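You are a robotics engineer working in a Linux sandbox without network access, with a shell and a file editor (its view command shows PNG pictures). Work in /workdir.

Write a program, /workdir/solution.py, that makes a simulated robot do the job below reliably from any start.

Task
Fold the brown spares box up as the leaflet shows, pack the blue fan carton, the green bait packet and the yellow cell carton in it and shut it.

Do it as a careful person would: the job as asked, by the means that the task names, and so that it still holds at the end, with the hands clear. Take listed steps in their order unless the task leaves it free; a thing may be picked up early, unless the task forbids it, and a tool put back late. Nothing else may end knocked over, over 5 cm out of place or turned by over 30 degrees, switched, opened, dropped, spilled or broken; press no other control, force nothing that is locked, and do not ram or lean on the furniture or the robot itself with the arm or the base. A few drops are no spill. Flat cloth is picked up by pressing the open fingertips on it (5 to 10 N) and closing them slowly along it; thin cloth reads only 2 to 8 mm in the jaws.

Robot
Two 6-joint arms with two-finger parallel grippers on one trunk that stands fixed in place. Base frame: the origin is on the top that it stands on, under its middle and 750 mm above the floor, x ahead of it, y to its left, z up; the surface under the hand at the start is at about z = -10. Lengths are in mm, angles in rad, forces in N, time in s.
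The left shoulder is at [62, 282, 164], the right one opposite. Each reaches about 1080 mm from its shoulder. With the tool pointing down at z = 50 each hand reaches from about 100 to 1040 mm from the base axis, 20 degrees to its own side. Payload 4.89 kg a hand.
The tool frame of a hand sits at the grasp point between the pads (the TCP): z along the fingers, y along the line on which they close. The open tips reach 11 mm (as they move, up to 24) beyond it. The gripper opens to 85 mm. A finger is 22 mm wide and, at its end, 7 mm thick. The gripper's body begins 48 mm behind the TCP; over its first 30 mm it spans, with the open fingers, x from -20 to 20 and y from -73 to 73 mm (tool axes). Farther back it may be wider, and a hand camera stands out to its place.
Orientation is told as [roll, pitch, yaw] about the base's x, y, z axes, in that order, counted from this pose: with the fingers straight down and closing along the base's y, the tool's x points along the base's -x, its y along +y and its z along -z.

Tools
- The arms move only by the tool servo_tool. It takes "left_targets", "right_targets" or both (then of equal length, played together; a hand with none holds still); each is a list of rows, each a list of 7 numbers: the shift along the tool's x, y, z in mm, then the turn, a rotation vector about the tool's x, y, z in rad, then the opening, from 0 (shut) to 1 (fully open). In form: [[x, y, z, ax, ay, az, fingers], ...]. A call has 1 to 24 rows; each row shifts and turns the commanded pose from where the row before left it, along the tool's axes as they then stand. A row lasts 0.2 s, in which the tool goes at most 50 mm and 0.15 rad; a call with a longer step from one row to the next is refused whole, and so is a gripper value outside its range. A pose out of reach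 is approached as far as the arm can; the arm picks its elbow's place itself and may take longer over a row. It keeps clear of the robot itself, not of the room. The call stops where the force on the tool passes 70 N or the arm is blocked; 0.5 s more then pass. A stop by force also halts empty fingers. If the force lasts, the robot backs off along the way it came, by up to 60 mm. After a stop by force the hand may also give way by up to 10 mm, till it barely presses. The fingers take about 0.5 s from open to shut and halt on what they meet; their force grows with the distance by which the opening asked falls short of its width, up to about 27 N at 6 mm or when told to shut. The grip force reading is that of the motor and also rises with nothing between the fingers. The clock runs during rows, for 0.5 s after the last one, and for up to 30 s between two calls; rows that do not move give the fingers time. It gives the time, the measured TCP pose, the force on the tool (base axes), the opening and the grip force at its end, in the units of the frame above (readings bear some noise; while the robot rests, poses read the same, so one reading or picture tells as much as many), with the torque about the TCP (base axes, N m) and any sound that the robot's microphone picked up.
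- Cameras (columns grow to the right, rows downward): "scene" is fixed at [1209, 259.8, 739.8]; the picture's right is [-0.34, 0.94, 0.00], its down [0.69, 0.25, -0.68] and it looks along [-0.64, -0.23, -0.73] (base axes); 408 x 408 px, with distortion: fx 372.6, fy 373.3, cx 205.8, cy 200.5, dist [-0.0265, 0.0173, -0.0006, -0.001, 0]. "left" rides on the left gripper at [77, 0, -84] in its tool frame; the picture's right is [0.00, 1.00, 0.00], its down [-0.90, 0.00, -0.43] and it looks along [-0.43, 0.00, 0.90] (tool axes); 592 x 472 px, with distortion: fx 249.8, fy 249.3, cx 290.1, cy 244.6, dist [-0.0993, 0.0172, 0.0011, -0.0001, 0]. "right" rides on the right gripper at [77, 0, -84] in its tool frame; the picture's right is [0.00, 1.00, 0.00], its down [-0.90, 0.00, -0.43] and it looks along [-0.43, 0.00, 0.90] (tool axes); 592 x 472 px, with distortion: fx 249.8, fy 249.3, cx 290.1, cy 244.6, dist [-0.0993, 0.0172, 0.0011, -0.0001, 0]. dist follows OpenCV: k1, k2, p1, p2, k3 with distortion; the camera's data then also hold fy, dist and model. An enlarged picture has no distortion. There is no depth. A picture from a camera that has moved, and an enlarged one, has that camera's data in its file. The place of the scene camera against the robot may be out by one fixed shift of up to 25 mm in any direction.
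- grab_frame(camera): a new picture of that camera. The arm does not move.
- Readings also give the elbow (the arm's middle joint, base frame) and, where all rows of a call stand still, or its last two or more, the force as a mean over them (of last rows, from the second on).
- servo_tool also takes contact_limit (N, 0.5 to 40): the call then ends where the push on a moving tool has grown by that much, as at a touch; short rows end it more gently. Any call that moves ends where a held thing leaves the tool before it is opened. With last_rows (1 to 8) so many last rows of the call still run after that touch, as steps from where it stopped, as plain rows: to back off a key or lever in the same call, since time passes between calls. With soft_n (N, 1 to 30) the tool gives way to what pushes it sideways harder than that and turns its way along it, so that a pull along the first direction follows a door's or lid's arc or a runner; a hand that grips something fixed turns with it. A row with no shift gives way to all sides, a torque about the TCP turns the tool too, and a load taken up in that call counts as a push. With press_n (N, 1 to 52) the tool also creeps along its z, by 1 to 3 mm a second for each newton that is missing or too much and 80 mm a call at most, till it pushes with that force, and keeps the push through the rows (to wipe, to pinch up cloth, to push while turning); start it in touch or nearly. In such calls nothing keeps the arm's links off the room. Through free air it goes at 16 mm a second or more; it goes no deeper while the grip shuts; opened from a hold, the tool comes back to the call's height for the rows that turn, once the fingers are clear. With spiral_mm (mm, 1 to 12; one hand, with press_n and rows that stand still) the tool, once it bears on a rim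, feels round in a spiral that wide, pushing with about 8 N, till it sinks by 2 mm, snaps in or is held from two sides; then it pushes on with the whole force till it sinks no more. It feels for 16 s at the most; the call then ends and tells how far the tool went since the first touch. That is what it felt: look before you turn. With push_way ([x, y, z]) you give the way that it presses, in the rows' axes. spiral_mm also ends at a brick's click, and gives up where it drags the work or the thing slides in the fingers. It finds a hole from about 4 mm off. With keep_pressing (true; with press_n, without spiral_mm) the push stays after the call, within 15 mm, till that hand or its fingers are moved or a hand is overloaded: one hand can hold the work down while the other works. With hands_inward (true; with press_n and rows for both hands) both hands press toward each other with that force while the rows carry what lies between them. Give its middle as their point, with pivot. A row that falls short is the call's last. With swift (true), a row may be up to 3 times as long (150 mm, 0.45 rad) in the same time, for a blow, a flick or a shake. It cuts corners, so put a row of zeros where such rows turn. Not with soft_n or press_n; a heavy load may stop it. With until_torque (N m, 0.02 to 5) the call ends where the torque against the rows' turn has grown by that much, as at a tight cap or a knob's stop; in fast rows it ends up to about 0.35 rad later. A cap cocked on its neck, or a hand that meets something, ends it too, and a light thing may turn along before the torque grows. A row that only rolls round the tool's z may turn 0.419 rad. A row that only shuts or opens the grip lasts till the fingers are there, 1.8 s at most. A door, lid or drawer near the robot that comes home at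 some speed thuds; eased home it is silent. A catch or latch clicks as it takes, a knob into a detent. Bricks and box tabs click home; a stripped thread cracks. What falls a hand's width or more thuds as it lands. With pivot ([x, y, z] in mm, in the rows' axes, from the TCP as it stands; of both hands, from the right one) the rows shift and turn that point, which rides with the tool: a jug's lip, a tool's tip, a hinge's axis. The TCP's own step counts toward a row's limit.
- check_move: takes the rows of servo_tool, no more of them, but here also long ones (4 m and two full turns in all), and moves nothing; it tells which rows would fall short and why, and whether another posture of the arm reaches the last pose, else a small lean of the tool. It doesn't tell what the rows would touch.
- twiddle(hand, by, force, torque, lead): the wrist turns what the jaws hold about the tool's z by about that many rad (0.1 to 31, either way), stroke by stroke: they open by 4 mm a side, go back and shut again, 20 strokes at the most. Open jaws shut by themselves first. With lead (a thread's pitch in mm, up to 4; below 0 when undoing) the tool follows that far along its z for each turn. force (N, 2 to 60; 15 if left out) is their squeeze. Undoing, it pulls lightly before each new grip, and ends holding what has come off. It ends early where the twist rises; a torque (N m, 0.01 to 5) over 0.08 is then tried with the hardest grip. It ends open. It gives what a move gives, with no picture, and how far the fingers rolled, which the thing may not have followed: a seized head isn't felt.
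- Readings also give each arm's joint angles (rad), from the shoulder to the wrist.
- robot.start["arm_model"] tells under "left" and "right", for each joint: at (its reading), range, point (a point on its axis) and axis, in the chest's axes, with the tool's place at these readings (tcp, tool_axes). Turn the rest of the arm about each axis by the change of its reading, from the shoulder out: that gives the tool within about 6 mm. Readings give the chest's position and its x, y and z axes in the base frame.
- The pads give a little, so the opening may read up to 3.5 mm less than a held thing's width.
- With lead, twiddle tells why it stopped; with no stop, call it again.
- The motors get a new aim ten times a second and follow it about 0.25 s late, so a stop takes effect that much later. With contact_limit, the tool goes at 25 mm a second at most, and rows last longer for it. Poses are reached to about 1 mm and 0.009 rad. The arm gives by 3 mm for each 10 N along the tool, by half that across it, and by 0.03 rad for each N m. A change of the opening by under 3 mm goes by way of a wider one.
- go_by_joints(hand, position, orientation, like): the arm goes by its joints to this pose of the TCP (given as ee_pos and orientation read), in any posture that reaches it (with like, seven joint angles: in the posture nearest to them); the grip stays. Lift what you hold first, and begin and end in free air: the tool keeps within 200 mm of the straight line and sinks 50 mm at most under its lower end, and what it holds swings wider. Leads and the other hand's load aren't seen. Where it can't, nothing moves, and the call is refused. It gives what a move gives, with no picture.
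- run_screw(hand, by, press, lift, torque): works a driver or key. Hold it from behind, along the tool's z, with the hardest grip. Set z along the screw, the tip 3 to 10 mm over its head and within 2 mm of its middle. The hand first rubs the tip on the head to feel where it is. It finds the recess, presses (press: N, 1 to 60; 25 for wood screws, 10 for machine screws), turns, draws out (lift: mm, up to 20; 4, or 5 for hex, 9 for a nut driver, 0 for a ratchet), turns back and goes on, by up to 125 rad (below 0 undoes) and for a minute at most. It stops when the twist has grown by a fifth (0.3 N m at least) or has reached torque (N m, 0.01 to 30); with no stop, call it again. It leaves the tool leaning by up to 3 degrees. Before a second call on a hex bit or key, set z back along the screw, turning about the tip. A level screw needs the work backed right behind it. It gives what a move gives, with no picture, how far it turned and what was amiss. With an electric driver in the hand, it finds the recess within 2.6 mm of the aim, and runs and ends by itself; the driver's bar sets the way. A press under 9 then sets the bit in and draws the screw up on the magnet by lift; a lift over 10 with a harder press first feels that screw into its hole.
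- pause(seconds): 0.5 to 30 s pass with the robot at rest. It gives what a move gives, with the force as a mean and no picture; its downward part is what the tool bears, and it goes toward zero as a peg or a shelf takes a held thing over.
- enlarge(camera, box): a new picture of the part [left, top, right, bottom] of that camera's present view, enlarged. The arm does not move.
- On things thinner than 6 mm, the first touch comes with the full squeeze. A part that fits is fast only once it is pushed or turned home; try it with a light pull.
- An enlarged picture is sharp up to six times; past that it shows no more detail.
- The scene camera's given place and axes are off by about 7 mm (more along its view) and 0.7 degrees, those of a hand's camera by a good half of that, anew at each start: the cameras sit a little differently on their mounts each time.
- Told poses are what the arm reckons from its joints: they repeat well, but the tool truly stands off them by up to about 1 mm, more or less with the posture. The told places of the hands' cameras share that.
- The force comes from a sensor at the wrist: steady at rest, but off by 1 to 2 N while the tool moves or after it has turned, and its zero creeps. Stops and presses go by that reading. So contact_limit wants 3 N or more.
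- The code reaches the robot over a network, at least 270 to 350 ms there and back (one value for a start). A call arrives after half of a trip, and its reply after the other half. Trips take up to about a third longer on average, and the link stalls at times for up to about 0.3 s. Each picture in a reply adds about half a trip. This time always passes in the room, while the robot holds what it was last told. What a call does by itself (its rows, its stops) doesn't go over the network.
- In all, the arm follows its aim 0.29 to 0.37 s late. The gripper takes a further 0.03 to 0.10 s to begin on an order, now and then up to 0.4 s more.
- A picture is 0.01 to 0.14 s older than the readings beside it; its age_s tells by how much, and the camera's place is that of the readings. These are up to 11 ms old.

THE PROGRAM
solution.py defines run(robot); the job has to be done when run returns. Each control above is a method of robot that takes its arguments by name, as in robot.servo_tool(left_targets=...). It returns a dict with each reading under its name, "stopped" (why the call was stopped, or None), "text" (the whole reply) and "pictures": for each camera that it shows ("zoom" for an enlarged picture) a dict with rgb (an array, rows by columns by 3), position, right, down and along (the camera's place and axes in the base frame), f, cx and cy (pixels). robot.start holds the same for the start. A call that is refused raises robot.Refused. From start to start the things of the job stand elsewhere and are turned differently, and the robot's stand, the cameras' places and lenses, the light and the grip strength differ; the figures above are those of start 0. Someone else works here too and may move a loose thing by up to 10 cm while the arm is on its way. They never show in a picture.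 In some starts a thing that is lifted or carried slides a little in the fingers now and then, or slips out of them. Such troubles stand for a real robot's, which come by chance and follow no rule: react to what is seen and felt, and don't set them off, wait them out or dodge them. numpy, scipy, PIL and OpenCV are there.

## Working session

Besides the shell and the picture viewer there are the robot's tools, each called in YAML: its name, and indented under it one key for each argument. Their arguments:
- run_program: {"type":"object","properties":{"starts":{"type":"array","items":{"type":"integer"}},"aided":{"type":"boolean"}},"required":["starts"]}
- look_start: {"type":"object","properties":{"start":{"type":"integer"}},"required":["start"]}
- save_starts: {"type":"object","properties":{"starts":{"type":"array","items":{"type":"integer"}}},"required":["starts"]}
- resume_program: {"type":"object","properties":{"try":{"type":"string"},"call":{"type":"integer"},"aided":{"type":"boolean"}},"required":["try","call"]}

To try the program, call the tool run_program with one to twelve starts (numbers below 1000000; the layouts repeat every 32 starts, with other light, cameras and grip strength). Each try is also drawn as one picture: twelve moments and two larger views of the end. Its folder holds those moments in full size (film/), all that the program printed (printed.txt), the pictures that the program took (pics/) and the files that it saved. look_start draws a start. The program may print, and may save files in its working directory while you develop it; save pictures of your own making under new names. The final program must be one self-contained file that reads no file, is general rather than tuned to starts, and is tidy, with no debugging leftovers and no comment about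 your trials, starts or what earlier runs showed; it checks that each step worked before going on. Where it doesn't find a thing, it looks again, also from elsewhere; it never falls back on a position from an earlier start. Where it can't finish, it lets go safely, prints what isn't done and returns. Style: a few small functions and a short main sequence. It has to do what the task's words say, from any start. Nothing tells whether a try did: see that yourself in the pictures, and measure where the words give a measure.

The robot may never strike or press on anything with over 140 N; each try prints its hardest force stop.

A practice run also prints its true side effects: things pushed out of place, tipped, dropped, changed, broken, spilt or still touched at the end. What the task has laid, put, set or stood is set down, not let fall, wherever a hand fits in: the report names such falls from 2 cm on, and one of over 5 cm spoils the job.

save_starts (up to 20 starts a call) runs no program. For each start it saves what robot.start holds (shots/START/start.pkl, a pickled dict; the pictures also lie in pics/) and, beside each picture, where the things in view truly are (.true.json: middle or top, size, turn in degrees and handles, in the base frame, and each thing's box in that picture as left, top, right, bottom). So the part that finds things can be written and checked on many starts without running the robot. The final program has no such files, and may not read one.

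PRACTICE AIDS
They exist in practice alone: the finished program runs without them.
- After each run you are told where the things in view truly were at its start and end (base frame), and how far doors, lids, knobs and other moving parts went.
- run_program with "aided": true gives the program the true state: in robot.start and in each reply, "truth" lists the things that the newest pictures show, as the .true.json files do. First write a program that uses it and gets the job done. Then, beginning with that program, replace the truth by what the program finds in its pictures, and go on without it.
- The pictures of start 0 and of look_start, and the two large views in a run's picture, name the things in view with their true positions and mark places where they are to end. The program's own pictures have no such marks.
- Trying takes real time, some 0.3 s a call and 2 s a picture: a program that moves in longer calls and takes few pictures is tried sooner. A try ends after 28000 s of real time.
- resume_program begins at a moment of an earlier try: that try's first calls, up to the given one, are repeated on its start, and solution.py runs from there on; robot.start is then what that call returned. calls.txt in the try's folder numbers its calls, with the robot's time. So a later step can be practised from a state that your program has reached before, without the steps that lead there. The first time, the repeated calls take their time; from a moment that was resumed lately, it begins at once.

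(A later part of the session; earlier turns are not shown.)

```bash
cd /workdir && cat lib1.py && cat st1.py && cat st2.py
```

```text
import numpy as np, cv2, pickle
from scipy.spatial.transform import Rotation as Rot
DOWN=np.diag([-1.,1.,-1.])
def TIP(g): return np.sqrt(57.5**2-(42.5*g-5.7)**2)-33.4
def V(*a): return np.array(a,float)
def rot(ax,deg): return Rot.from_euler(ax,deg,degrees=True).as_matrix()
def sind(a): return np.sin(np.radians(a))
def cosd(a): return np.cos(np.radians(a))
class Rig:
    """poses are (tip point, rotation, opening) in the box frame, z=0 on the table"""
    def __init__(s,robot):
        s.robot=robot; s.st=robot.start; s.o=V(0,0,-10); s.B=np.eye(3); s.T={}
        s.cmd={h:(*s.meas(h),min(1,s.st[h+'_opening']/85)) for h in ('left','right')}
        s.take(s.st)
    def take(s,r):
        for t in r.get('truth') or []: s.T[t['name'].replace('brown spares box','').strip()]=dict(t,time=s.st['time'])
    def meas(s,h):
        R=Rot.from_euler('xyz',s.st[h+'_orientation']).as_matrix()@DOWN
        return np.array(s.st[h+'_ee_pos'])+TIP(s.st[h+'_opening']/85)*R[:,2],R
    def frame(s,x,y,yaw): s.o=V(x,y,-10); s.B=rot('z',yaw)
    def at(s,h): p,R,g=s.cmd[h]; return s.B.T@(p-s.o),s.B.T@R,g
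    def tip(s,h): return s.B.T@(s.meas(h)[0]-s.o)
    def force(s,h): return s.B.T@np.array(s.st.get(h+'_mean force',s.st[h+'_wrist_force']))
    def go(s,left=None,right=None,step=42,settle=0,**kw):
        ways={h:(w if isinstance(w,list) else [w]) for h,w in (('left',left),('right',right)) if w is not None}
        cur={h:s.cmd[h] for h in ways}; seq={h:[] for h in ways}
        for i in range(max(map(len,ways.values()))):
            nxt={};n=1
            for h,w in ways.items():
                q=w[min(i,len(w)-1)]
                if not isinstance(q,tuple): q=(q,)
                q=q+(None,)*(3-len(q)); c=cur[h]
                nxt[h]=(c[0] if q[0] is None else s.o+s.B@q[0],c[1] if q[1] is None else s.B@q[1],c[2] if q[2] is None else q[2])
                n=max(n,np.linalg.norm(nxt[h][0]-c[0])/step,Rot.from_matrix(c[1].T@nxt[h][1]).magnitude()/.14)
            n=int(np.ceil(n-1e-6))
            for h in ways:
                a,b=cur[h],nxt[h]; rv=Rot.from_matrix(a[1].T@b[1]).as_rotvec()
                seq[h]+=[(a[0]+(b[0]-a[0])*k/n,a[1]@Rot.from_rotvec(rv*k/n).as_matrix(),a[2]+(b[2]-a[2])*k/n) for k in range(1,n+1)]
            cur=nxt
        for h in ways: seq[h]+=[seq[h][-1]]*settle
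        N=len(seq[h])
        for i in range(0,N,24):
            args={}
            for h in ways:
                rows=[]
                for b in seq[h][i:i+24]:
                    a=s.cmd[h]
                    d=a[1].T@(b[0]-TIP(b[2])*b[1][:,2]-a[0]+TIP(a[2])*a[1][:,2])
                    rows.append([*map(float,d.round(6)),*map(float,Rot.from_matrix(a[1].T@b[1]).as_rotvec().round(8)),float(np.clip(b[2],0,1))]); s.cmd[h]=b
                args[h+'_targets']=rows
            s.st=s.robot.servo_tool(**args,**kw); s.take(s.st)
            odd=[l for l in s.st['text'].split('\n') if not l.startswith(('time','left_','right_','chest','left joints','right joints'))]
            if odd: print('   !',s.st['time'],[o[:110] for o in odd])
            if s.st['stopped'] or 'out of reach' in s.st['text']:
                for h in (s.cmd if s.st["stopped"] else ways): s.cmd[h]=(*s.meas(h),s.cmd[h][2])
                return False
        return True
    def look(s,cam):
        r=s.robot.grab_frame(camera=cam); s.take(r); return r['pictures'][cam]
    def show(s,tag,h,*names):
        a=' '.join(f"{''.join(w[0] for w in n.split())}={s.T[n]['now']:.0f}"+('' if s.T[n]['time']==s.st['time'] else '?') for n in names if n in s.T)
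        b=s.T['']
        print(tag,s.st['time'],h[0],s.tip(h).round(1),'F',s.force(h).round(1),'g',s.st[h+'_opening'],a,'box',*map(int,b['centre']),int(b['yaw']),b['tilt'])
def short(n): return ''.join(w[0] for w in n.split())
def hand(cam,lean=0,toward=0):
    """fingers down, camera at azimuth cam, wrist leaning toward azimuth"""
    return rot('z',toward)@rot('y',lean)@rot('z',cam-180-toward)@DOWN
np.set_printoptions(suppress=True,precision=1)
def locate(g):
    b=g.T['']; g.frame(b['centre'][0],b['centre'][1],b['yaw'])
def angles(g,tag,cams=('scene',)):
    for c in cams: g.look(c)
    print(tag,g.st['time'],' '.join(f"{short(n)}={t['now']:.0f}" for n,t in sorted(g.T.items()) if 'now' in t and t['time']==g.st['time']),g.T['']['centre'],g.T['']['yaw'])
def slide(g,x,y,yaw):
    b=g.T['']; c=V(*b['centre'][:2],0); a=b['yaw']; g.frame(0,0,0)
    p0=c+rot('z',a)@V(0,35,0); p1=V(x,y,0)+rot('z',yaw)@V(0,35,0)
    d=yaw-a
    g.go(left=[(p0+V(0,0,150),hand(180-d/2),.8),p0+V(0,0,10)],right=(V(520,-150,300),hand(270),.5))
    g.go(left=p0+V(0,0,-12),step=1,contact_limit=3); z=V(0,0,g.tip('left')[2]-4); g.show('touch','left')
    g.go(left=[p0+z,(p1+z,hand(180+d/2))],step=10,settle=2); g.show('slid','left')
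    g.go(left=p1+V(0,0,100),step=15); angles(g,'placed')
def hold(g,h,p,R,op):
    g.go(**{h:[(p+V(0,0,80),R,op),p+V(0,0,12)]})
    g.go(**{h:p+V(0,0,-15)},step=4,settle=2); g.show('hold',h)
def side(g,s):
    n=('left side','right side')[s>0]
    P=lambda u,z: V(s*(81.5+11+u),10,z)
    g.go(left=[(P(52,80),hand(180),0),P(52,8)])
    g.go(left=P(52,-2),step=3,settle=2); g.show('table','left'); z=g.tip('left')[2]+.3
    g.go(left=[P(52,z),P(40,z)],step=3,settle=2); g.show('edge','left',n)
    g.go(left=[P(40*cosd(a),z+40*sind(a)) for a in range(4,41,4)],settle=2); g.show('40','left',n)
    g.go(left=[P(44*cosd(a),z+42*sind(a)) for a in (50,60,70)]+[P(0,36),P(-14,33),P(-23,27.5)],step=4,settle=10); g.show('over','left',n)
    g.go(left=[P(0,40),P(20,70)],step=10); g.show('rel','left',n); g.show('  ','right')
def ear(g,h,s,e,R):
    n=('left','right')[s>0]+(' front ear',' back ear')[e>0]
    P=lambda u,v,z=22: V(s*(87-u),e*(58.3+v),z)
    g.go(**{h:[(P(-30,40,75),R,0),P(-30,40)]})
    g.go(**{h:[P(0,40),P(25,28),P(42,5),P(42,-15),P(30,-30)]},step=7,settle=3); g.show('ear',h,n,'left side','right side')
    g.go(**{h:[P(42,-15),P(42,5),P(42,25),P(42,25,75)]},step=15); g.show('rel',h,n,'left side','right side')
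def jaws(B,w,lean,cam,x=0,e=-1):
    """inner finger's tip corner at B=(y,z); the wrist leans toward e*y"""
    return (V(x,B[0]+e*w/2*cosd(lean),B[1]-w/2*sind(lean)),hand(cam,lean,90*e),w/85)
def front(g,cam):
    N=('front wall','wall top','inner wall','left side','right side','left front ear','right front ear')
    def back(y,z,lean): return (V(0,y-11*cosd(lean),z-11*sind(lean)),hand(270,lean,270),0)
    g.go(right=[back(-163,80,0),back(-163,8,0)])
    g.go(right=back(-163,-3,0),step=3,settle=2); z=g.tip('right')[2]+.4
    g.go(right=[back(-163,z,0),back(-151,z,0)],step=3,settle=2); g.show('edge','right',*N[:3])
    arc=lambda a,r,lean=0: back(-61.6-r*cosd(a),z+r*sind(a),lean)
    g.go(right=[arc(a,89.4) for a in range(2,21,2)],settle=2); g.show('20','right',*N[:3])
    g.go(right=[arc(a,89.4) for a in range(24,61,4)],settle=2); g.show('60','right',*N)
    g.go(right=[arc(70,88,8),arc(80,87,16),arc(90,85,25),arc(97,82,25)],step=6,settle=2); g.show('97','right',*N)
    g.go(right=[back(-36,80,25),V(0,-33,68)],step=6,settle=2); g.show('150','right',*N)
    g.go(right=(None,hand(cam,25,270)),step=6,settle=2); g.show('spun','right',*N)
    g.go(right=[jaws((-31,68.5),w,25,cam) for w in range(5,46,5)],settle=2); g.show('open','right',*N)
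    g.go(right=[jaws((-26,53),43,25,cam)],step=4,settle=2); g.show('180','right',*N)
    g.go(right=[jaws((-27,40),38,15,cam),jaws((-33,29),31,7,cam)],step=4,settle=2); g.show('225','right',*N)
    g.go(right=[jaws((-43,21),21,0,cam)],step=4,settle=2); g.show('250','right',*N)
    g.look('left')
    g.go(right=[jaws((-48,19),16,0,cam),jaws((-53.3,18),10,0,cam)],step=4,settle=2); g.show('270','right',*N)
    g.go(right=(None,None,0),settle=3); g.show('pinch','right',*N)
    g.go(right=V(0,-58.3,12),step=2,settle=3); g.show('down','right',*N)
    g.go(right=[V(0,-58.3,18),(None,None,.4)],settle=3)
    g.go(right=V(0,-58.3,80),step=10,settle=3); g.show('up','right',*N)
    g.look('left')
```

```bash
cd /workdir && ls . runs view && cat data.py vis.py tab.py && tail -40 solution.py
```

```text
.:
data.py
lib0.py
lib1.py
pics
runs
shots
solution.py
st1.py
st2.py
start0
tab.py
view
vis.py

runs:
003_start6
004_start6
005_start25
006_start25
007_start25
008_start25
009_start25
010_start25
011_start25
012_start25
013_start25
014_start25
015_start25

view:
grip.png
lay.png
leaf.png
leaf0.png
ortho.png
ortho_raw.png
scenes0.png
scenes1.png
import json,pickle,glob,os,numpy as np
IDS=[i for i in sorted(int(x) for x in os.listdir('shots')) if os.path.exists(f'shots/{i}/start.pkl')]
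def load(i):
    th={}
    for f in glob.glob(f'shots/{i}/pics/*.true.json'):
        for t in json.load(open(f))['things']: th[t['name']]=t
    return pickle.load(open(f'shots/{i}/start.pkl','rb')),th
import numpy as np, cv2
def project(p,P):
    d=np.asarray(P,float)-p['position']
    z=d@p['along']; x=d@p['right']/z; y=d@p['down']/z
    if 'dist' in p:
        k1,k2,p1,p2,k3=p['dist']; r=x*x+y*y; f=1+k1*r+k2*r*r+k3*r**3
        x,y=x*f+2*p1*x*y+p2*(r+2*x*x), y*f+p1*(r+2*y*y)+2*p2*x*y
    uv=np.stack([p['f']*x+p['cx'],p.get('fy',p['f'])*y+p['cy']],-1)
    uv[z<=0]=-1e4
    return uv
def ortho(p,c,yaw,z,xr,yr,s):
    xs=np.arange(xr[0],xr[1],1/s); ys=np.arange(yr[0],yr[1],1/s)
    Y,X=np.meshgrid(ys,xs)
    P=np.stack([c[0]+np.cos(yaw)*X-np.sin(yaw)*Y,c[1]+np.sin(yaw)*X+np.cos(yaw)*Y,np.full_like(X,z)],-1)
    uv=project(p,P).astype(np.float32)
    return cv2.remap(p['rgb'],uv[...,0],uv[...,1],cv2.INTER_CUBIC)
import json,pickle,glob,os
import numpy as np
from PIL import Image
ids=sorted(int(x) for x in os.listdir('shots'))
for i in ids:
    th={}
    for c in ['scene','right','left']:
        p=f'shots/{i}/pics/000_{c}.true.json'
        if not os.path.exists(p): continue
        for t in json.load(open(p))['things']: th[t['name']]=t
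    if not th: continue
    s=pickle.load(open(f'shots/{i}/start.pkl','rb'))
    print(i,'L',s['left_ee_pos'],'R',s['right_ee_pos'],'cam',s['pictures']['scene']['position'],s['pictures']['scene']['rgb'].shape,s['pictures']['left']['rgb'].shape,s['pictures']['left']['f'])
    for n,t in th.items():
        if 'size' in t and 'centre' in t: print('    ',n,t['centre'],t['size'],t['yaw'])
    g.go(left=[(p0+V(0,0,150),hand(180-d/2),.8),p0+V(0,0,10)],right=(V(520,-150,300),hand(270),.5))
    g.go(left=p0+V(0,0,-12),step=1,contact_limit=3); z=V(0,0,g.tip('left')[2]-4); g.show('touch','left')
    g.go(left=[p0+z,(p1+z,hand(180+d/2))],step=10,settle=2); g.show('slid','left')
    g.go(left=p1+V(0,0,100),step=15); angles(g,'placed')
def hold(g,h,p,R,op):
    g.go(**{h:[(p+V(0,0,80),R,op),p+V(0,0,12)]})
    g.go(**{h:p+V(0,0,-15)},step=4,settle=2); g.show('hold',h)
def side(g,s):
    n=('left side','right side')[s>0]
    P=lambda u,z: V(s*(81.5+11+u),10,z)
    g.go(left=[(P(52,80),hand(180),0),P(52,8)])
    g.go(left=P(52,-2),step=3,settle=2); g.show('table','left'); z=g.tip('left')[2]+.3
    g.go(left=[P(52,z),P(40,z)],step=3,settle=2); g.show('edge','left',n)
    g.go(left=[P(40*cosd(a),z+40*sind(a)) for a in range(4,41,4)],settle=2); g.show('40','left',n)
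    g.go(left=[P(44*cosd(a),z+42*sind(a)) for a in (50,60,70)]+[P(0,36),P(-14,33),P(-23,27.5)],step=4,settle=10); g.show('over','left',n)
    g.go(left=[P(0,40),P(20,70)],step=10); g.show('rel','left',n); g.show('  ','right')
def ear(g,h,s,e,R):
    n=('left','right')[s>0]+(' front ear',' back ear')[e>0]
    P=lambda u,v,z=22: V(s*(87-u),e*(58.3+v),z)
    g.go(**{h:[(P(-30,40,75),R,0),P(-30,40)]})
    g.go(**{h:[P(0,40),P(25,28),P(42,5),P(42,-15),P(30,-30)]},step=7,settle=3); g.show('ear',h,n,'left side','right side')
    g.go(**{h:[P(42,-15),P(42,5),P(42,25),P(42,25,75)]},step=15); g.show('rel',h,n,'left side','right side')
def run(robot):
    g=Rig(robot); locate(g)
    g.go(right=[(V(30,0,150),hand(270),0),V(30,0,10)],left=[(V(-100,0,150),hand(180,10,180),0),V(-100,0,12)],settle=2); g.show('free','right'); g.show('free','left')
    g.go(right=V(30,0,-7),step=3,settle=2); g.show('press','right')
    for x in (40,50,60): g.go(right=V(x,0,-7),step=2); g.show('drag','right')
    g.go(right=V(57,0,-22),step=2); g.show('hold','right')
    g.go(left=V(-100,0,0),step=2,settle=2); g.show('press','left')
    for y in (10,20,30): g.go(left=V(-100,y,0),step=2); g.show('drag','left')
    g.go(left=[V(-100,30,20),(V(-146,0,20),hand(180))],step=8);g.go(left=(V(-146,0,20),hand(180)),step=8)
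    P=lambda u,z: V(-(81.5+11+u),0,z); n='left side'
    g.go(left=P(52,-3),step=3,settle=2); z=g.tip('left')[2]+.3; locate(g)
    g.go(left=[P(52,z),P(40,z)],step=3,settle=2); g.show('edge','left',n)
    g.go(left=[P(40*cosd(a),z+40*sind(a)) for a in range(4,41,4)]+[P(44*cosd(a),z+42*sind(a)) for a in (50,60,70)])
    for w in (0,3,7,20,30,30,30):
        g.go(left=[P(0,36),P(-14,33),P(-24,27)],step=8)
        if w: g.st=robot.pause(seconds=w); g.take(g.st)
        g.show('over','left',n)
        g.go(left=[P(0,40),P(20,40)],step=15); g.show('rel','left',n)
```

View /workdir/start0/pics/000_scene.png

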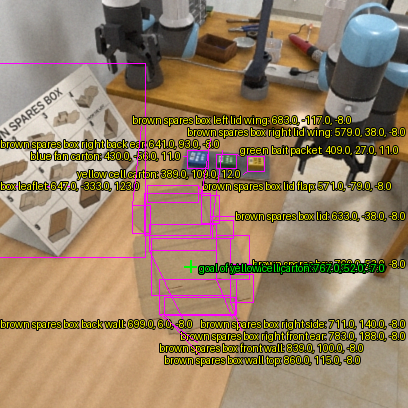

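View /workdir/view/leaf.png

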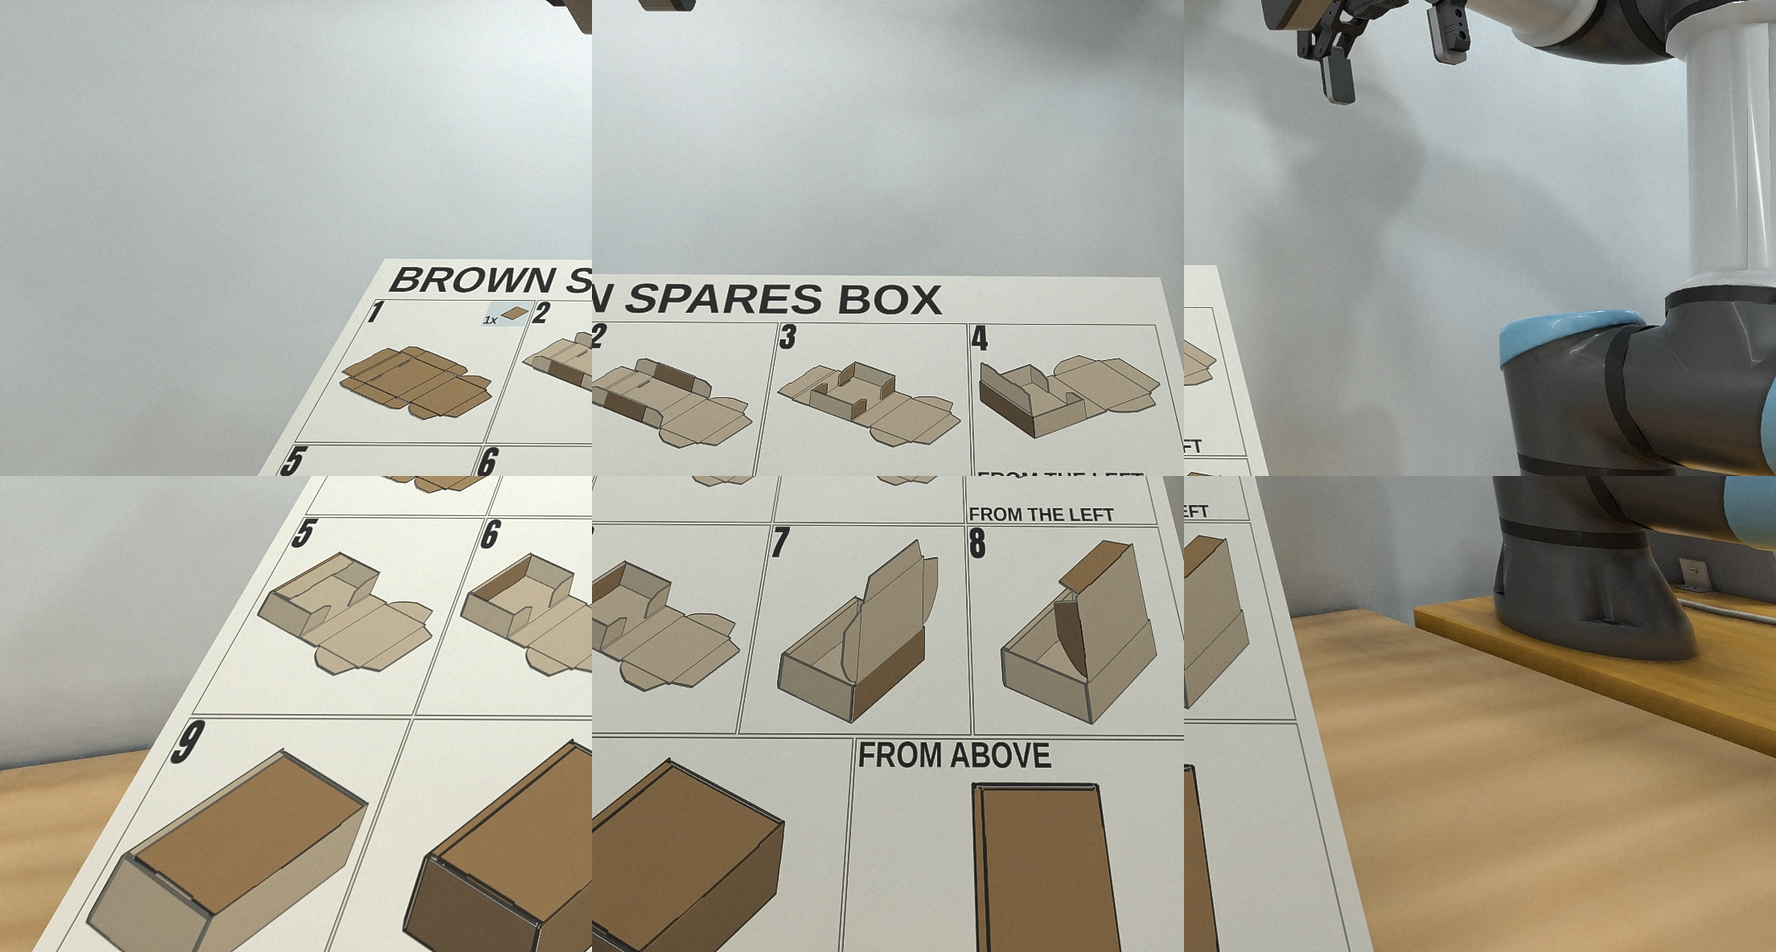

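View /workdir/view/ortho_raw.png

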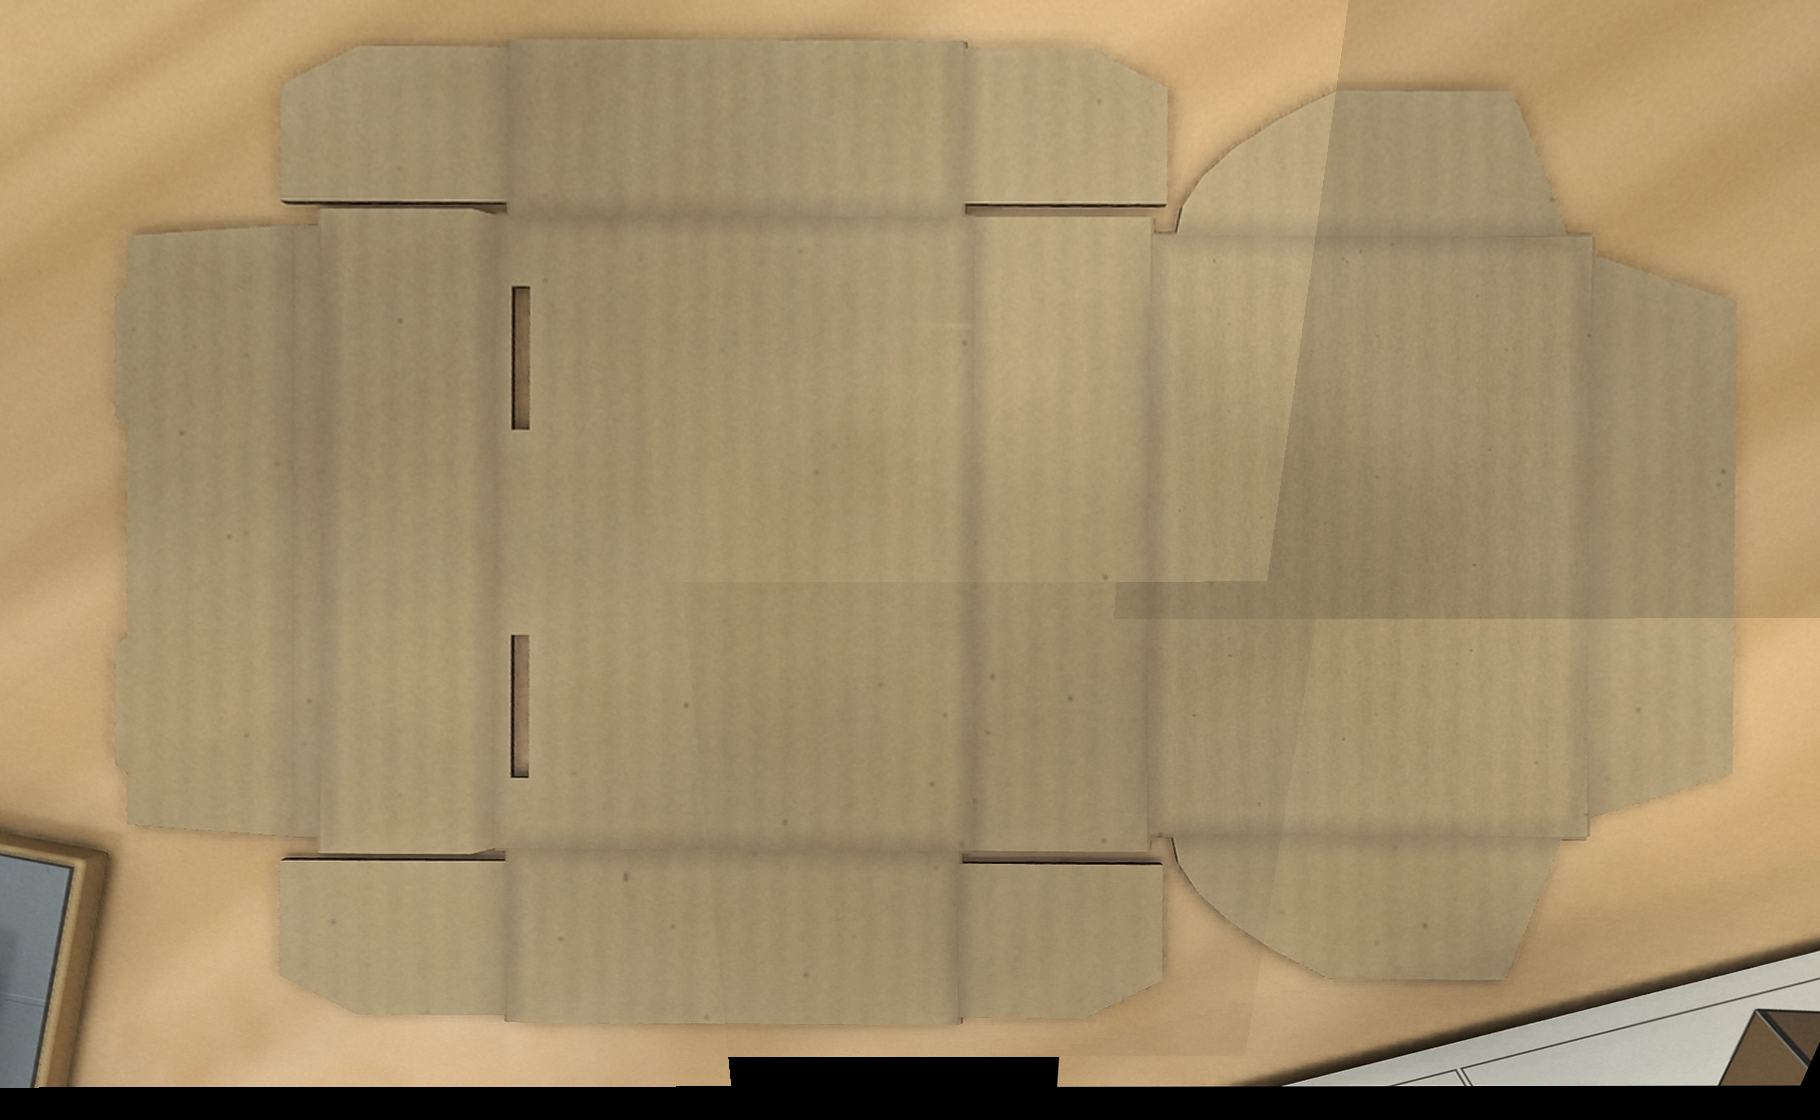

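```bash
cd /workdir && ls runs/014_start25 runs/014_start25/* && cat runs/014_start25/printed.txt && cat runs/010_start25/printed.txt && cat shots/25/pics/000_scene.true.json | head -c 5000
```

```text
runs/014_start25/calls.txt
runs/014_start25/film.png
runs/014_start25/printed.txt
runs/014_start25/solution.py

runs/014_start25:
calls.txt
film
film.png
pics
printed.txt
solution.py

runs/014_start25/film:
00_124s.png
01_126s.png
02_126s.png
03_134s.png
04_145s.png
05_145s.png
06_155s.png
07_155s.png
08_165s.png
09_174s.png
10_174s.png
11_175s.png

runs/014_start25/pics:
061_right.json
061_right.png
062_scene.json
062_scene.png
078_left.json
078_left.png
086_left.json
086_left.png
s 125.1 bw=0 fw=0 iw=0 lbe=80 lfe=80 ls=68 l=-0 rbe=81 rfe=80 rs=66 wt=0 [750.0, 98.0, -9.0] -70.0
edge 134.5 r [  -0.4 -166.8   -0. ] F [  1.2 -15.3   2.7] g 0.0 fw=0 wt=0 iw=0 box 751 98 -9 -70 0
20 137.9 r [  -0.5 -159.6   30.2] F [ 0.6 -9.1  1.4] g 0.0 fw=8 wt=12 iw=11 box 752 98 -9 -70 0
60 141.3 r [  -0.4 -118.1   77.7] F [-0.4 -2.3  0.4] g 0.0 fw=46 wt=18 iw=10 ls=68 rs=66 lfe=80 rfe=80 box 752 98 -9 -70 0
97 145.0 r [ -0.4 -61.7  77.6] F [0.3 0.2 0.8] g 0.0 fw=88 wt=14 iw=7 ls=68 rs=66 lfe=91 rfe=91 box 752 98 -9 -70 0
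150 147.5 r [  0.3 -33.2  68.6] F [-0.9 -1.2  1.6] g 0.0 fw=104 wt=21 iw=11 ls=65 rs=64 lfe=135 rfe=129 box 752 98 -9 -70 0
spun 151.3 r [  0.4 -33.7  68.9] F [1.3 2.3 1.5] g 0.0 fw=104 wt=18 iw=8 ls=63 rs=60 lfe=132 rfe=126 box 752 98 -9 -70 0
open 154.9 r [  0.1 -51.3  61.1] F [1.6 3.5 2.6] g 45.6 fw=106 wt=18 iw=8 ls=62 rs=58 lfe=133 rfe=127 box 752 98 -9 -70 0
180 158.0 r [ -0.2 -44.6  47.7] F [1.2 4.2 5.5] g 43.5 fw=110 wt=30 iw=12 ls=59 rs=57 lfe=145 rfe=141 box 752 98 -9 -70 0
225 160.6 r [ -0.2 -46.6  31.7] F [1.2 5.5 6.3] g 31.5 fw=108 wt=102 iw=8 ls=58 rs=59 lfe=169 rfe=169 box 752 98 -9 -70 0
250 162.5 r [  0.1 -52.1  23.7] F [1.6 4.7 5.7] g 21.3 fw=91 wt=137 iw=7 ls=58 rs=59 lfe=165 rfe=165 box 752 98 -9 -70 0
270 164.9 r [  0.4 -54.5  23.5] F [2.7 6.8 7. ] g 17.7 fw=86 wt=150 iw=-3 ls=58 rs=59 lfe=162 rfe=163 box 752 98 -9 -70 0
pinch 166.7 r [  0.4 -54.8  23.6] F [2.6 6.3 7.1] g 16.7 fw=86 wt=154 iw=-8 ls=58 rs=59 lfe=162 rfe=162 box 752 98 -9 -70 0
down 168.9 r [  0.4 -55.   23.5] F [ 3.2  3.  18.5] g 16.7 fw=86 wt=155 iw=-8 ls=58 rs=59 lfe=162 rfe=162 box 752 98 -9 -70 0
up 174.2 r [ -0.1 -58.3  80.2] F [ 1.8  2.4 -0.4] g 34.4 fw=82 wt=145 iw=5 ls=58 rs=59 lfe=162 rfe=162 box 752 98 -9 -70 0
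   ! 8.5 ["stopped in row 17 (left hand): the force on the tool changed by as much as was asked; the commanded pose now lies on the row's line, as far along as t"]
touch 8.5 l [738.1  31.1  -3.7] F [ 0.2 -0.3  1.3] g 68.4  box [703.0, 31.0, -8.0] -90.0 0
slid 13.1 l [761.1 173.7  -4.1] F [-1.  -4.   9.9] g 69.2  box [749.0, 97.0, -8.0] -70.0 0
placed 15.7 {'back wall': 0, 'front wall': 0, 'inner wall': 0, 'left back ear': 0, 'left front ear': 0, 'left lid wing': 0, 'left side': 0, 'lid': 0, 'right back ear': 0, 'right side': 0, 'wall top': 0} [749.0, 98.0, -8.0] -70.0
hold 26.6 r [ -0.4 -40.8   6.2] F [ 1.  -6.4 36.7] g 35.5  box [749.0, 98.0, -8.0] -70.0 0
table 30.4 l [-144.7   11.5   -1.1] F [ 0.1 -0.2 -0.4] g 0.0  box [749.0, 98.0, -8.0] -70.0 0
edge 32.8 l [-137.2   11.6    0.7] F [-11.8  -0.5   1.8] g 0.0 left side=0 box [749.0, 98.0, -8.0] -70.0 0
40 36.2 l [-127.8   12.3   28. ] F [-13.3   0.1   4.4] g 0.0 left side=37 box [750.0, 97.0, -8.0] -70.0 0
over 43.7 l [-69.9  10.6  28.4] F [-1.3  1.1  2.2] g 0.0 left side=132 box [750.0, 97.0, -8.0] -70.0 0
rel 46.1 l [-112.9   10.7   70.4] F [ 0.  -0.2 -0.7] g 0.0 left side=74 box [750.0, 97.0, -8.0] -70.0 0
   46.1 r [  0.1 -39.7   6.2] F [ 1.8 -4.5 37.3] g 35.5  box [750.0, 97.0, -8.0] -70.0 0
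ear 53.6 l [-57.4  29.   22.6] F [ 0.7  0.2 -0.2] g 0.0 left back ear=153 left side=69 right side=0 box [750.0, 97.0, -8.0] -70.0 0
rel 57.5 l [-45.1  83.4  74.2] F [ 0.5  0.  -0.8] g 0.0 left back ear=81 left side=68 right side=0 box [750.0, 98.0, -8.0] -70.0 0
a 57.5 {'back wall': 0, 'front wall': 0, 'inner wall': 0, 'left back ear': 81, 'left front ear': 0, 'left lid wing': 0, 'left side': 68, 'lid': 0, 'right front ear': 0, 'right side': 0, 'wall top': 0} [750.0, 98.0, -8.0] -70.0
table 62.8 l [144.5   9.1   0.6] F [-1.4 -1.8  5.3] g 0.0  box [750.0, 98.0, -8.0] -70.0 0
edge 65.3 l [137.1   9.4   1.4] F [14.6  3.4 -0.7] g 0.0 right side=1 box [750.0, 98.0, -8.0] -70.0 0
40 68.7 l [126.9   9.5  29.2] F [11.8  1.6  3.1] g 0.0 right side=40 box [750.0, 99.0, -8.0] -70.0 0
over 76.2 l [70.6  9.5 27.2] F [ 3.5 -0.5  0.1] g 0.0 right side=132 box [750.0, 99.0, -8.0] -69.0 0
rel 78.7 l [111.8   9.3  69.2] F [ 0.  -0.5 -1.1] g 0.0 right side=74 box [750.0, 99.0, -8.0] -69.0 0
   78.7 r [ -1.1 -39.    6.5] F [-0.5 -1.9 36.7] g 35.5  box [750.0, 99.0, -8.0] -69.0 0
ear 86.2 l [57.  28.1 21.5] F [-0.3  0.5 -0.8] g 0.0 right back ear=155 left side=68 right side=68 box [750.0, 99.0, -8.0] -70.0 0
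rel 89.2 l [44.8 82.8 74. ] F [ 0.4 -0.  -0.9] g 0.0 right back ear=83 left side=68 right side=68 box [750.0, 99.0, -8.0] -70.0 0
b 89.2 {'back wall': 0, 'front wall': 0, 'inner wall': 0, 'left back ear': 81, 'left front ear': 0, 'left side': 68, 'lid': 0, 'right back ear': 83, 'right front ear': 0, 'right side': 68, 'wall top': 0} [750.0, 99.0, -8.0] -70.0
   ! 91.5 ['stopped in row 5 (right hand): the held thing left the tool; the commanded pose is now the measured one']
hold 99.0 l [ 0.7 38.   7.2] F [-5.4 -9.1 42.6] g 24.9  box [749.0, 98.0, -9.0] -70.0 0
ear 108.4 r [-56.9 -28.7  22.2] F [-0.9 -2.3 -0.1] g 0.0 left front ear=151 left side=68 right side=68 box [750.0, 98.0, -9.0] -70.0 0
rel 111.4 r [-45.  -84.3  75. ] F [-1.5 -2.1 -0.5] g 0.0 left front ear=80 left side=68 right side=68 box [750.0, 98.0, -9.0] -70.0 0
ear 120.3 r [ 56.6 -29.   21.7] F [-2.1 -2.3 -0.1] g 0.0 right front ear=146 left side=68 right side=66 box [750.0, 98.0, -9.0] -70.0 0
rel 123.4 r [ 44.8 -83.8  74.3] F [-1.5 -1.5 -0.3] g 0.0 right front ear=80 left side=68 right side=66 box [750.0, 98.0, -9.0] -70.0 0
c 123.4 {'back wall': 0, 'front wall': 0, 'inner wall': 0, 'left back ear': 80, 'left front ear': 80, 'left side': 68, 'lid': 0, 'right back ear': 81, 'right front ear': 80, 'right side': 66, 'wall top': 0} [750.0, 98.0, -9.0] -70.0
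{"time_s": 0.0, "things": [{"name": "brown spares box", "centre": [703.0, 31.0, -8.0], "size": [163.0, 123.0, 3.0], "yaw": -90.0, "tilt": 0, "foot_top_z": [-10.0, -7.0], "box": [177, 212, 258, 282]}, {"name": "blue fan carton", "centre": [313.0, -34.0, 11.0], "size": [54.0, 54.0, 18.0], "yaw": -82.0, "tilt": 0, "foot_top_z": [2.0, 20.0], "box": [272, 126, 299, 150]}, {"name": "brown spares box inside", "top": [704.0, 31.0, -7.0], "size": [136.0, 86.0], "yaw": -90.0}, {"name": "green bait packet", "centre": [397.0, -18.0, 11.0], "size": [40.0, 56.0, 17.0], "yaw": -79.0, "tilt": 0, "foot_top_z": [2.0, 19.0], "box": [262, 148, 284, 170]}, {"name": "yellow cell carton", "centre": [480.0, -2.0, 12.0], "size": [38.0, 46.0, 20.0], "yaw": -76.0, "tilt": 0, "foot_top_z": [2.0, 22.0], "box": [250, 169, 270, 191]}, {"name": "brown spares box right front ear", "centre": [615.0, -73.0, -8.0], "handles": [[593.0, -68.0, -8.0]], "moves": "turns", "axis": [0.0, 1.0, 0.0], "pivot": [644.0, -74.0, -8.0], "now": -0.0, "shut_open": [90.0, 0.0], "box": [195, 192, 221, 213]}, {"name": "brown spares box left front ear", "centre": [616.0, 135.0, -8.0], "handles": [[594.0, 126.0, -8.0]], "moves": "turns", "axis": [0.0, 1.0, 0.0], "pivot": [645.0, 136.0, -8.0], "now": -0.0, "shut_open": [90.0, 0.0], "box": [258, 233, 281, 258]}, {"name": "narrow parts board", "centre": [397.0, -18.0, -4.0], "size": [110.0, 260.0, 12.0], "yaw": -79.0, "tilt": 0, "foot_top_z": [-10.0, 2.0], "box": [234, 124, 308, 205]}, {"name": "brown spares box left side", "centre": [703.0, 135.0, -8.0], "moves": "turns", "axis": [1.0, 0.0, 0.0], "pivot": [703.0, 113.0, -8.0], "now": -0.0, "shut_open": [90.0, 0.0], "box": [228, 248, 272, 293]}, {"name": "brown spares box right side", "centre": [702.0, -73.0, -8.0], "moves": "turns",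 "axis": [-1.0, 0.0, 0.0], "pivot": [702.0, -50.0, -8.0], "now": -0.0, "shut_open": [90.0, 0.0], "box": [164, 204, 207, 243]}, {"name": "brown spares box inner wall", "centre": [567.0, 31.0, -8.0], "handles": [[553.0, 32.0, -8.0]], "moves": "turns", "axis": [0.0, 1.0, 0.0], "pivot": [589.0, 31.0, -8.0], "now": 0.0, "shut_open": [90.0, 0.0], "box": [221, 191, 278, 233]}, {"name": "brown spares box wall top", "centre": [592.0, 31.0, -8.0], "moves": "turns", "axis": [0.0, 1.0, 0.0], "pivot": [596.0, 31.0, -8.0], "now": -0.0, "shut_open": [90.0, 0.0], "box": [220, 200, 269, 235]}, {"name": "brown spares box front wall", "centre": [618.0, 31.0, -8.0], "moves": "turns", "axis": [0.0, 1.0, 0.0], "pivot": [641.0, 31.0, -8.0], "now": -0.0, "shut_open": [90.0, 0.0], "box": [208, 201, 269, 247]}, {"name": "box leaflet", "centre": [864.0, -276.0, 123.0], "size": [420.0, 193.0, 265.0], "yaw": 174.0, "tilt": 0, "foot_top_z": [-10.0, 255.0], "box": [-4, 95, 170, 298]}, {"name": "brown spares box left back ear", "centre": [787.0, 135.0, -8.0], "handles": [[806.0, 126.0, -8.0]], "moves": "turns", "axis": [0.0, -1.0, 0.0], "pivot": [761.0, 136.0, -8.0], "now": 0.0, "shut_open": [90.0, 0.0], "box": [215, 282, 242, 305]}, {"name": "brown spares box right back ear", "centre": [786.0, -73.0, -8.0], "handles": [[805.0, -69.0, -8.0]], "moves": "turns", "axis": [0.0, -1.0, 0.0], "pivot": [760.0, -74.0, -8.0], "now": 0.0, "shut_open": [90.0, 0.0], "box": [154, 233, 176, 256]}]}
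```

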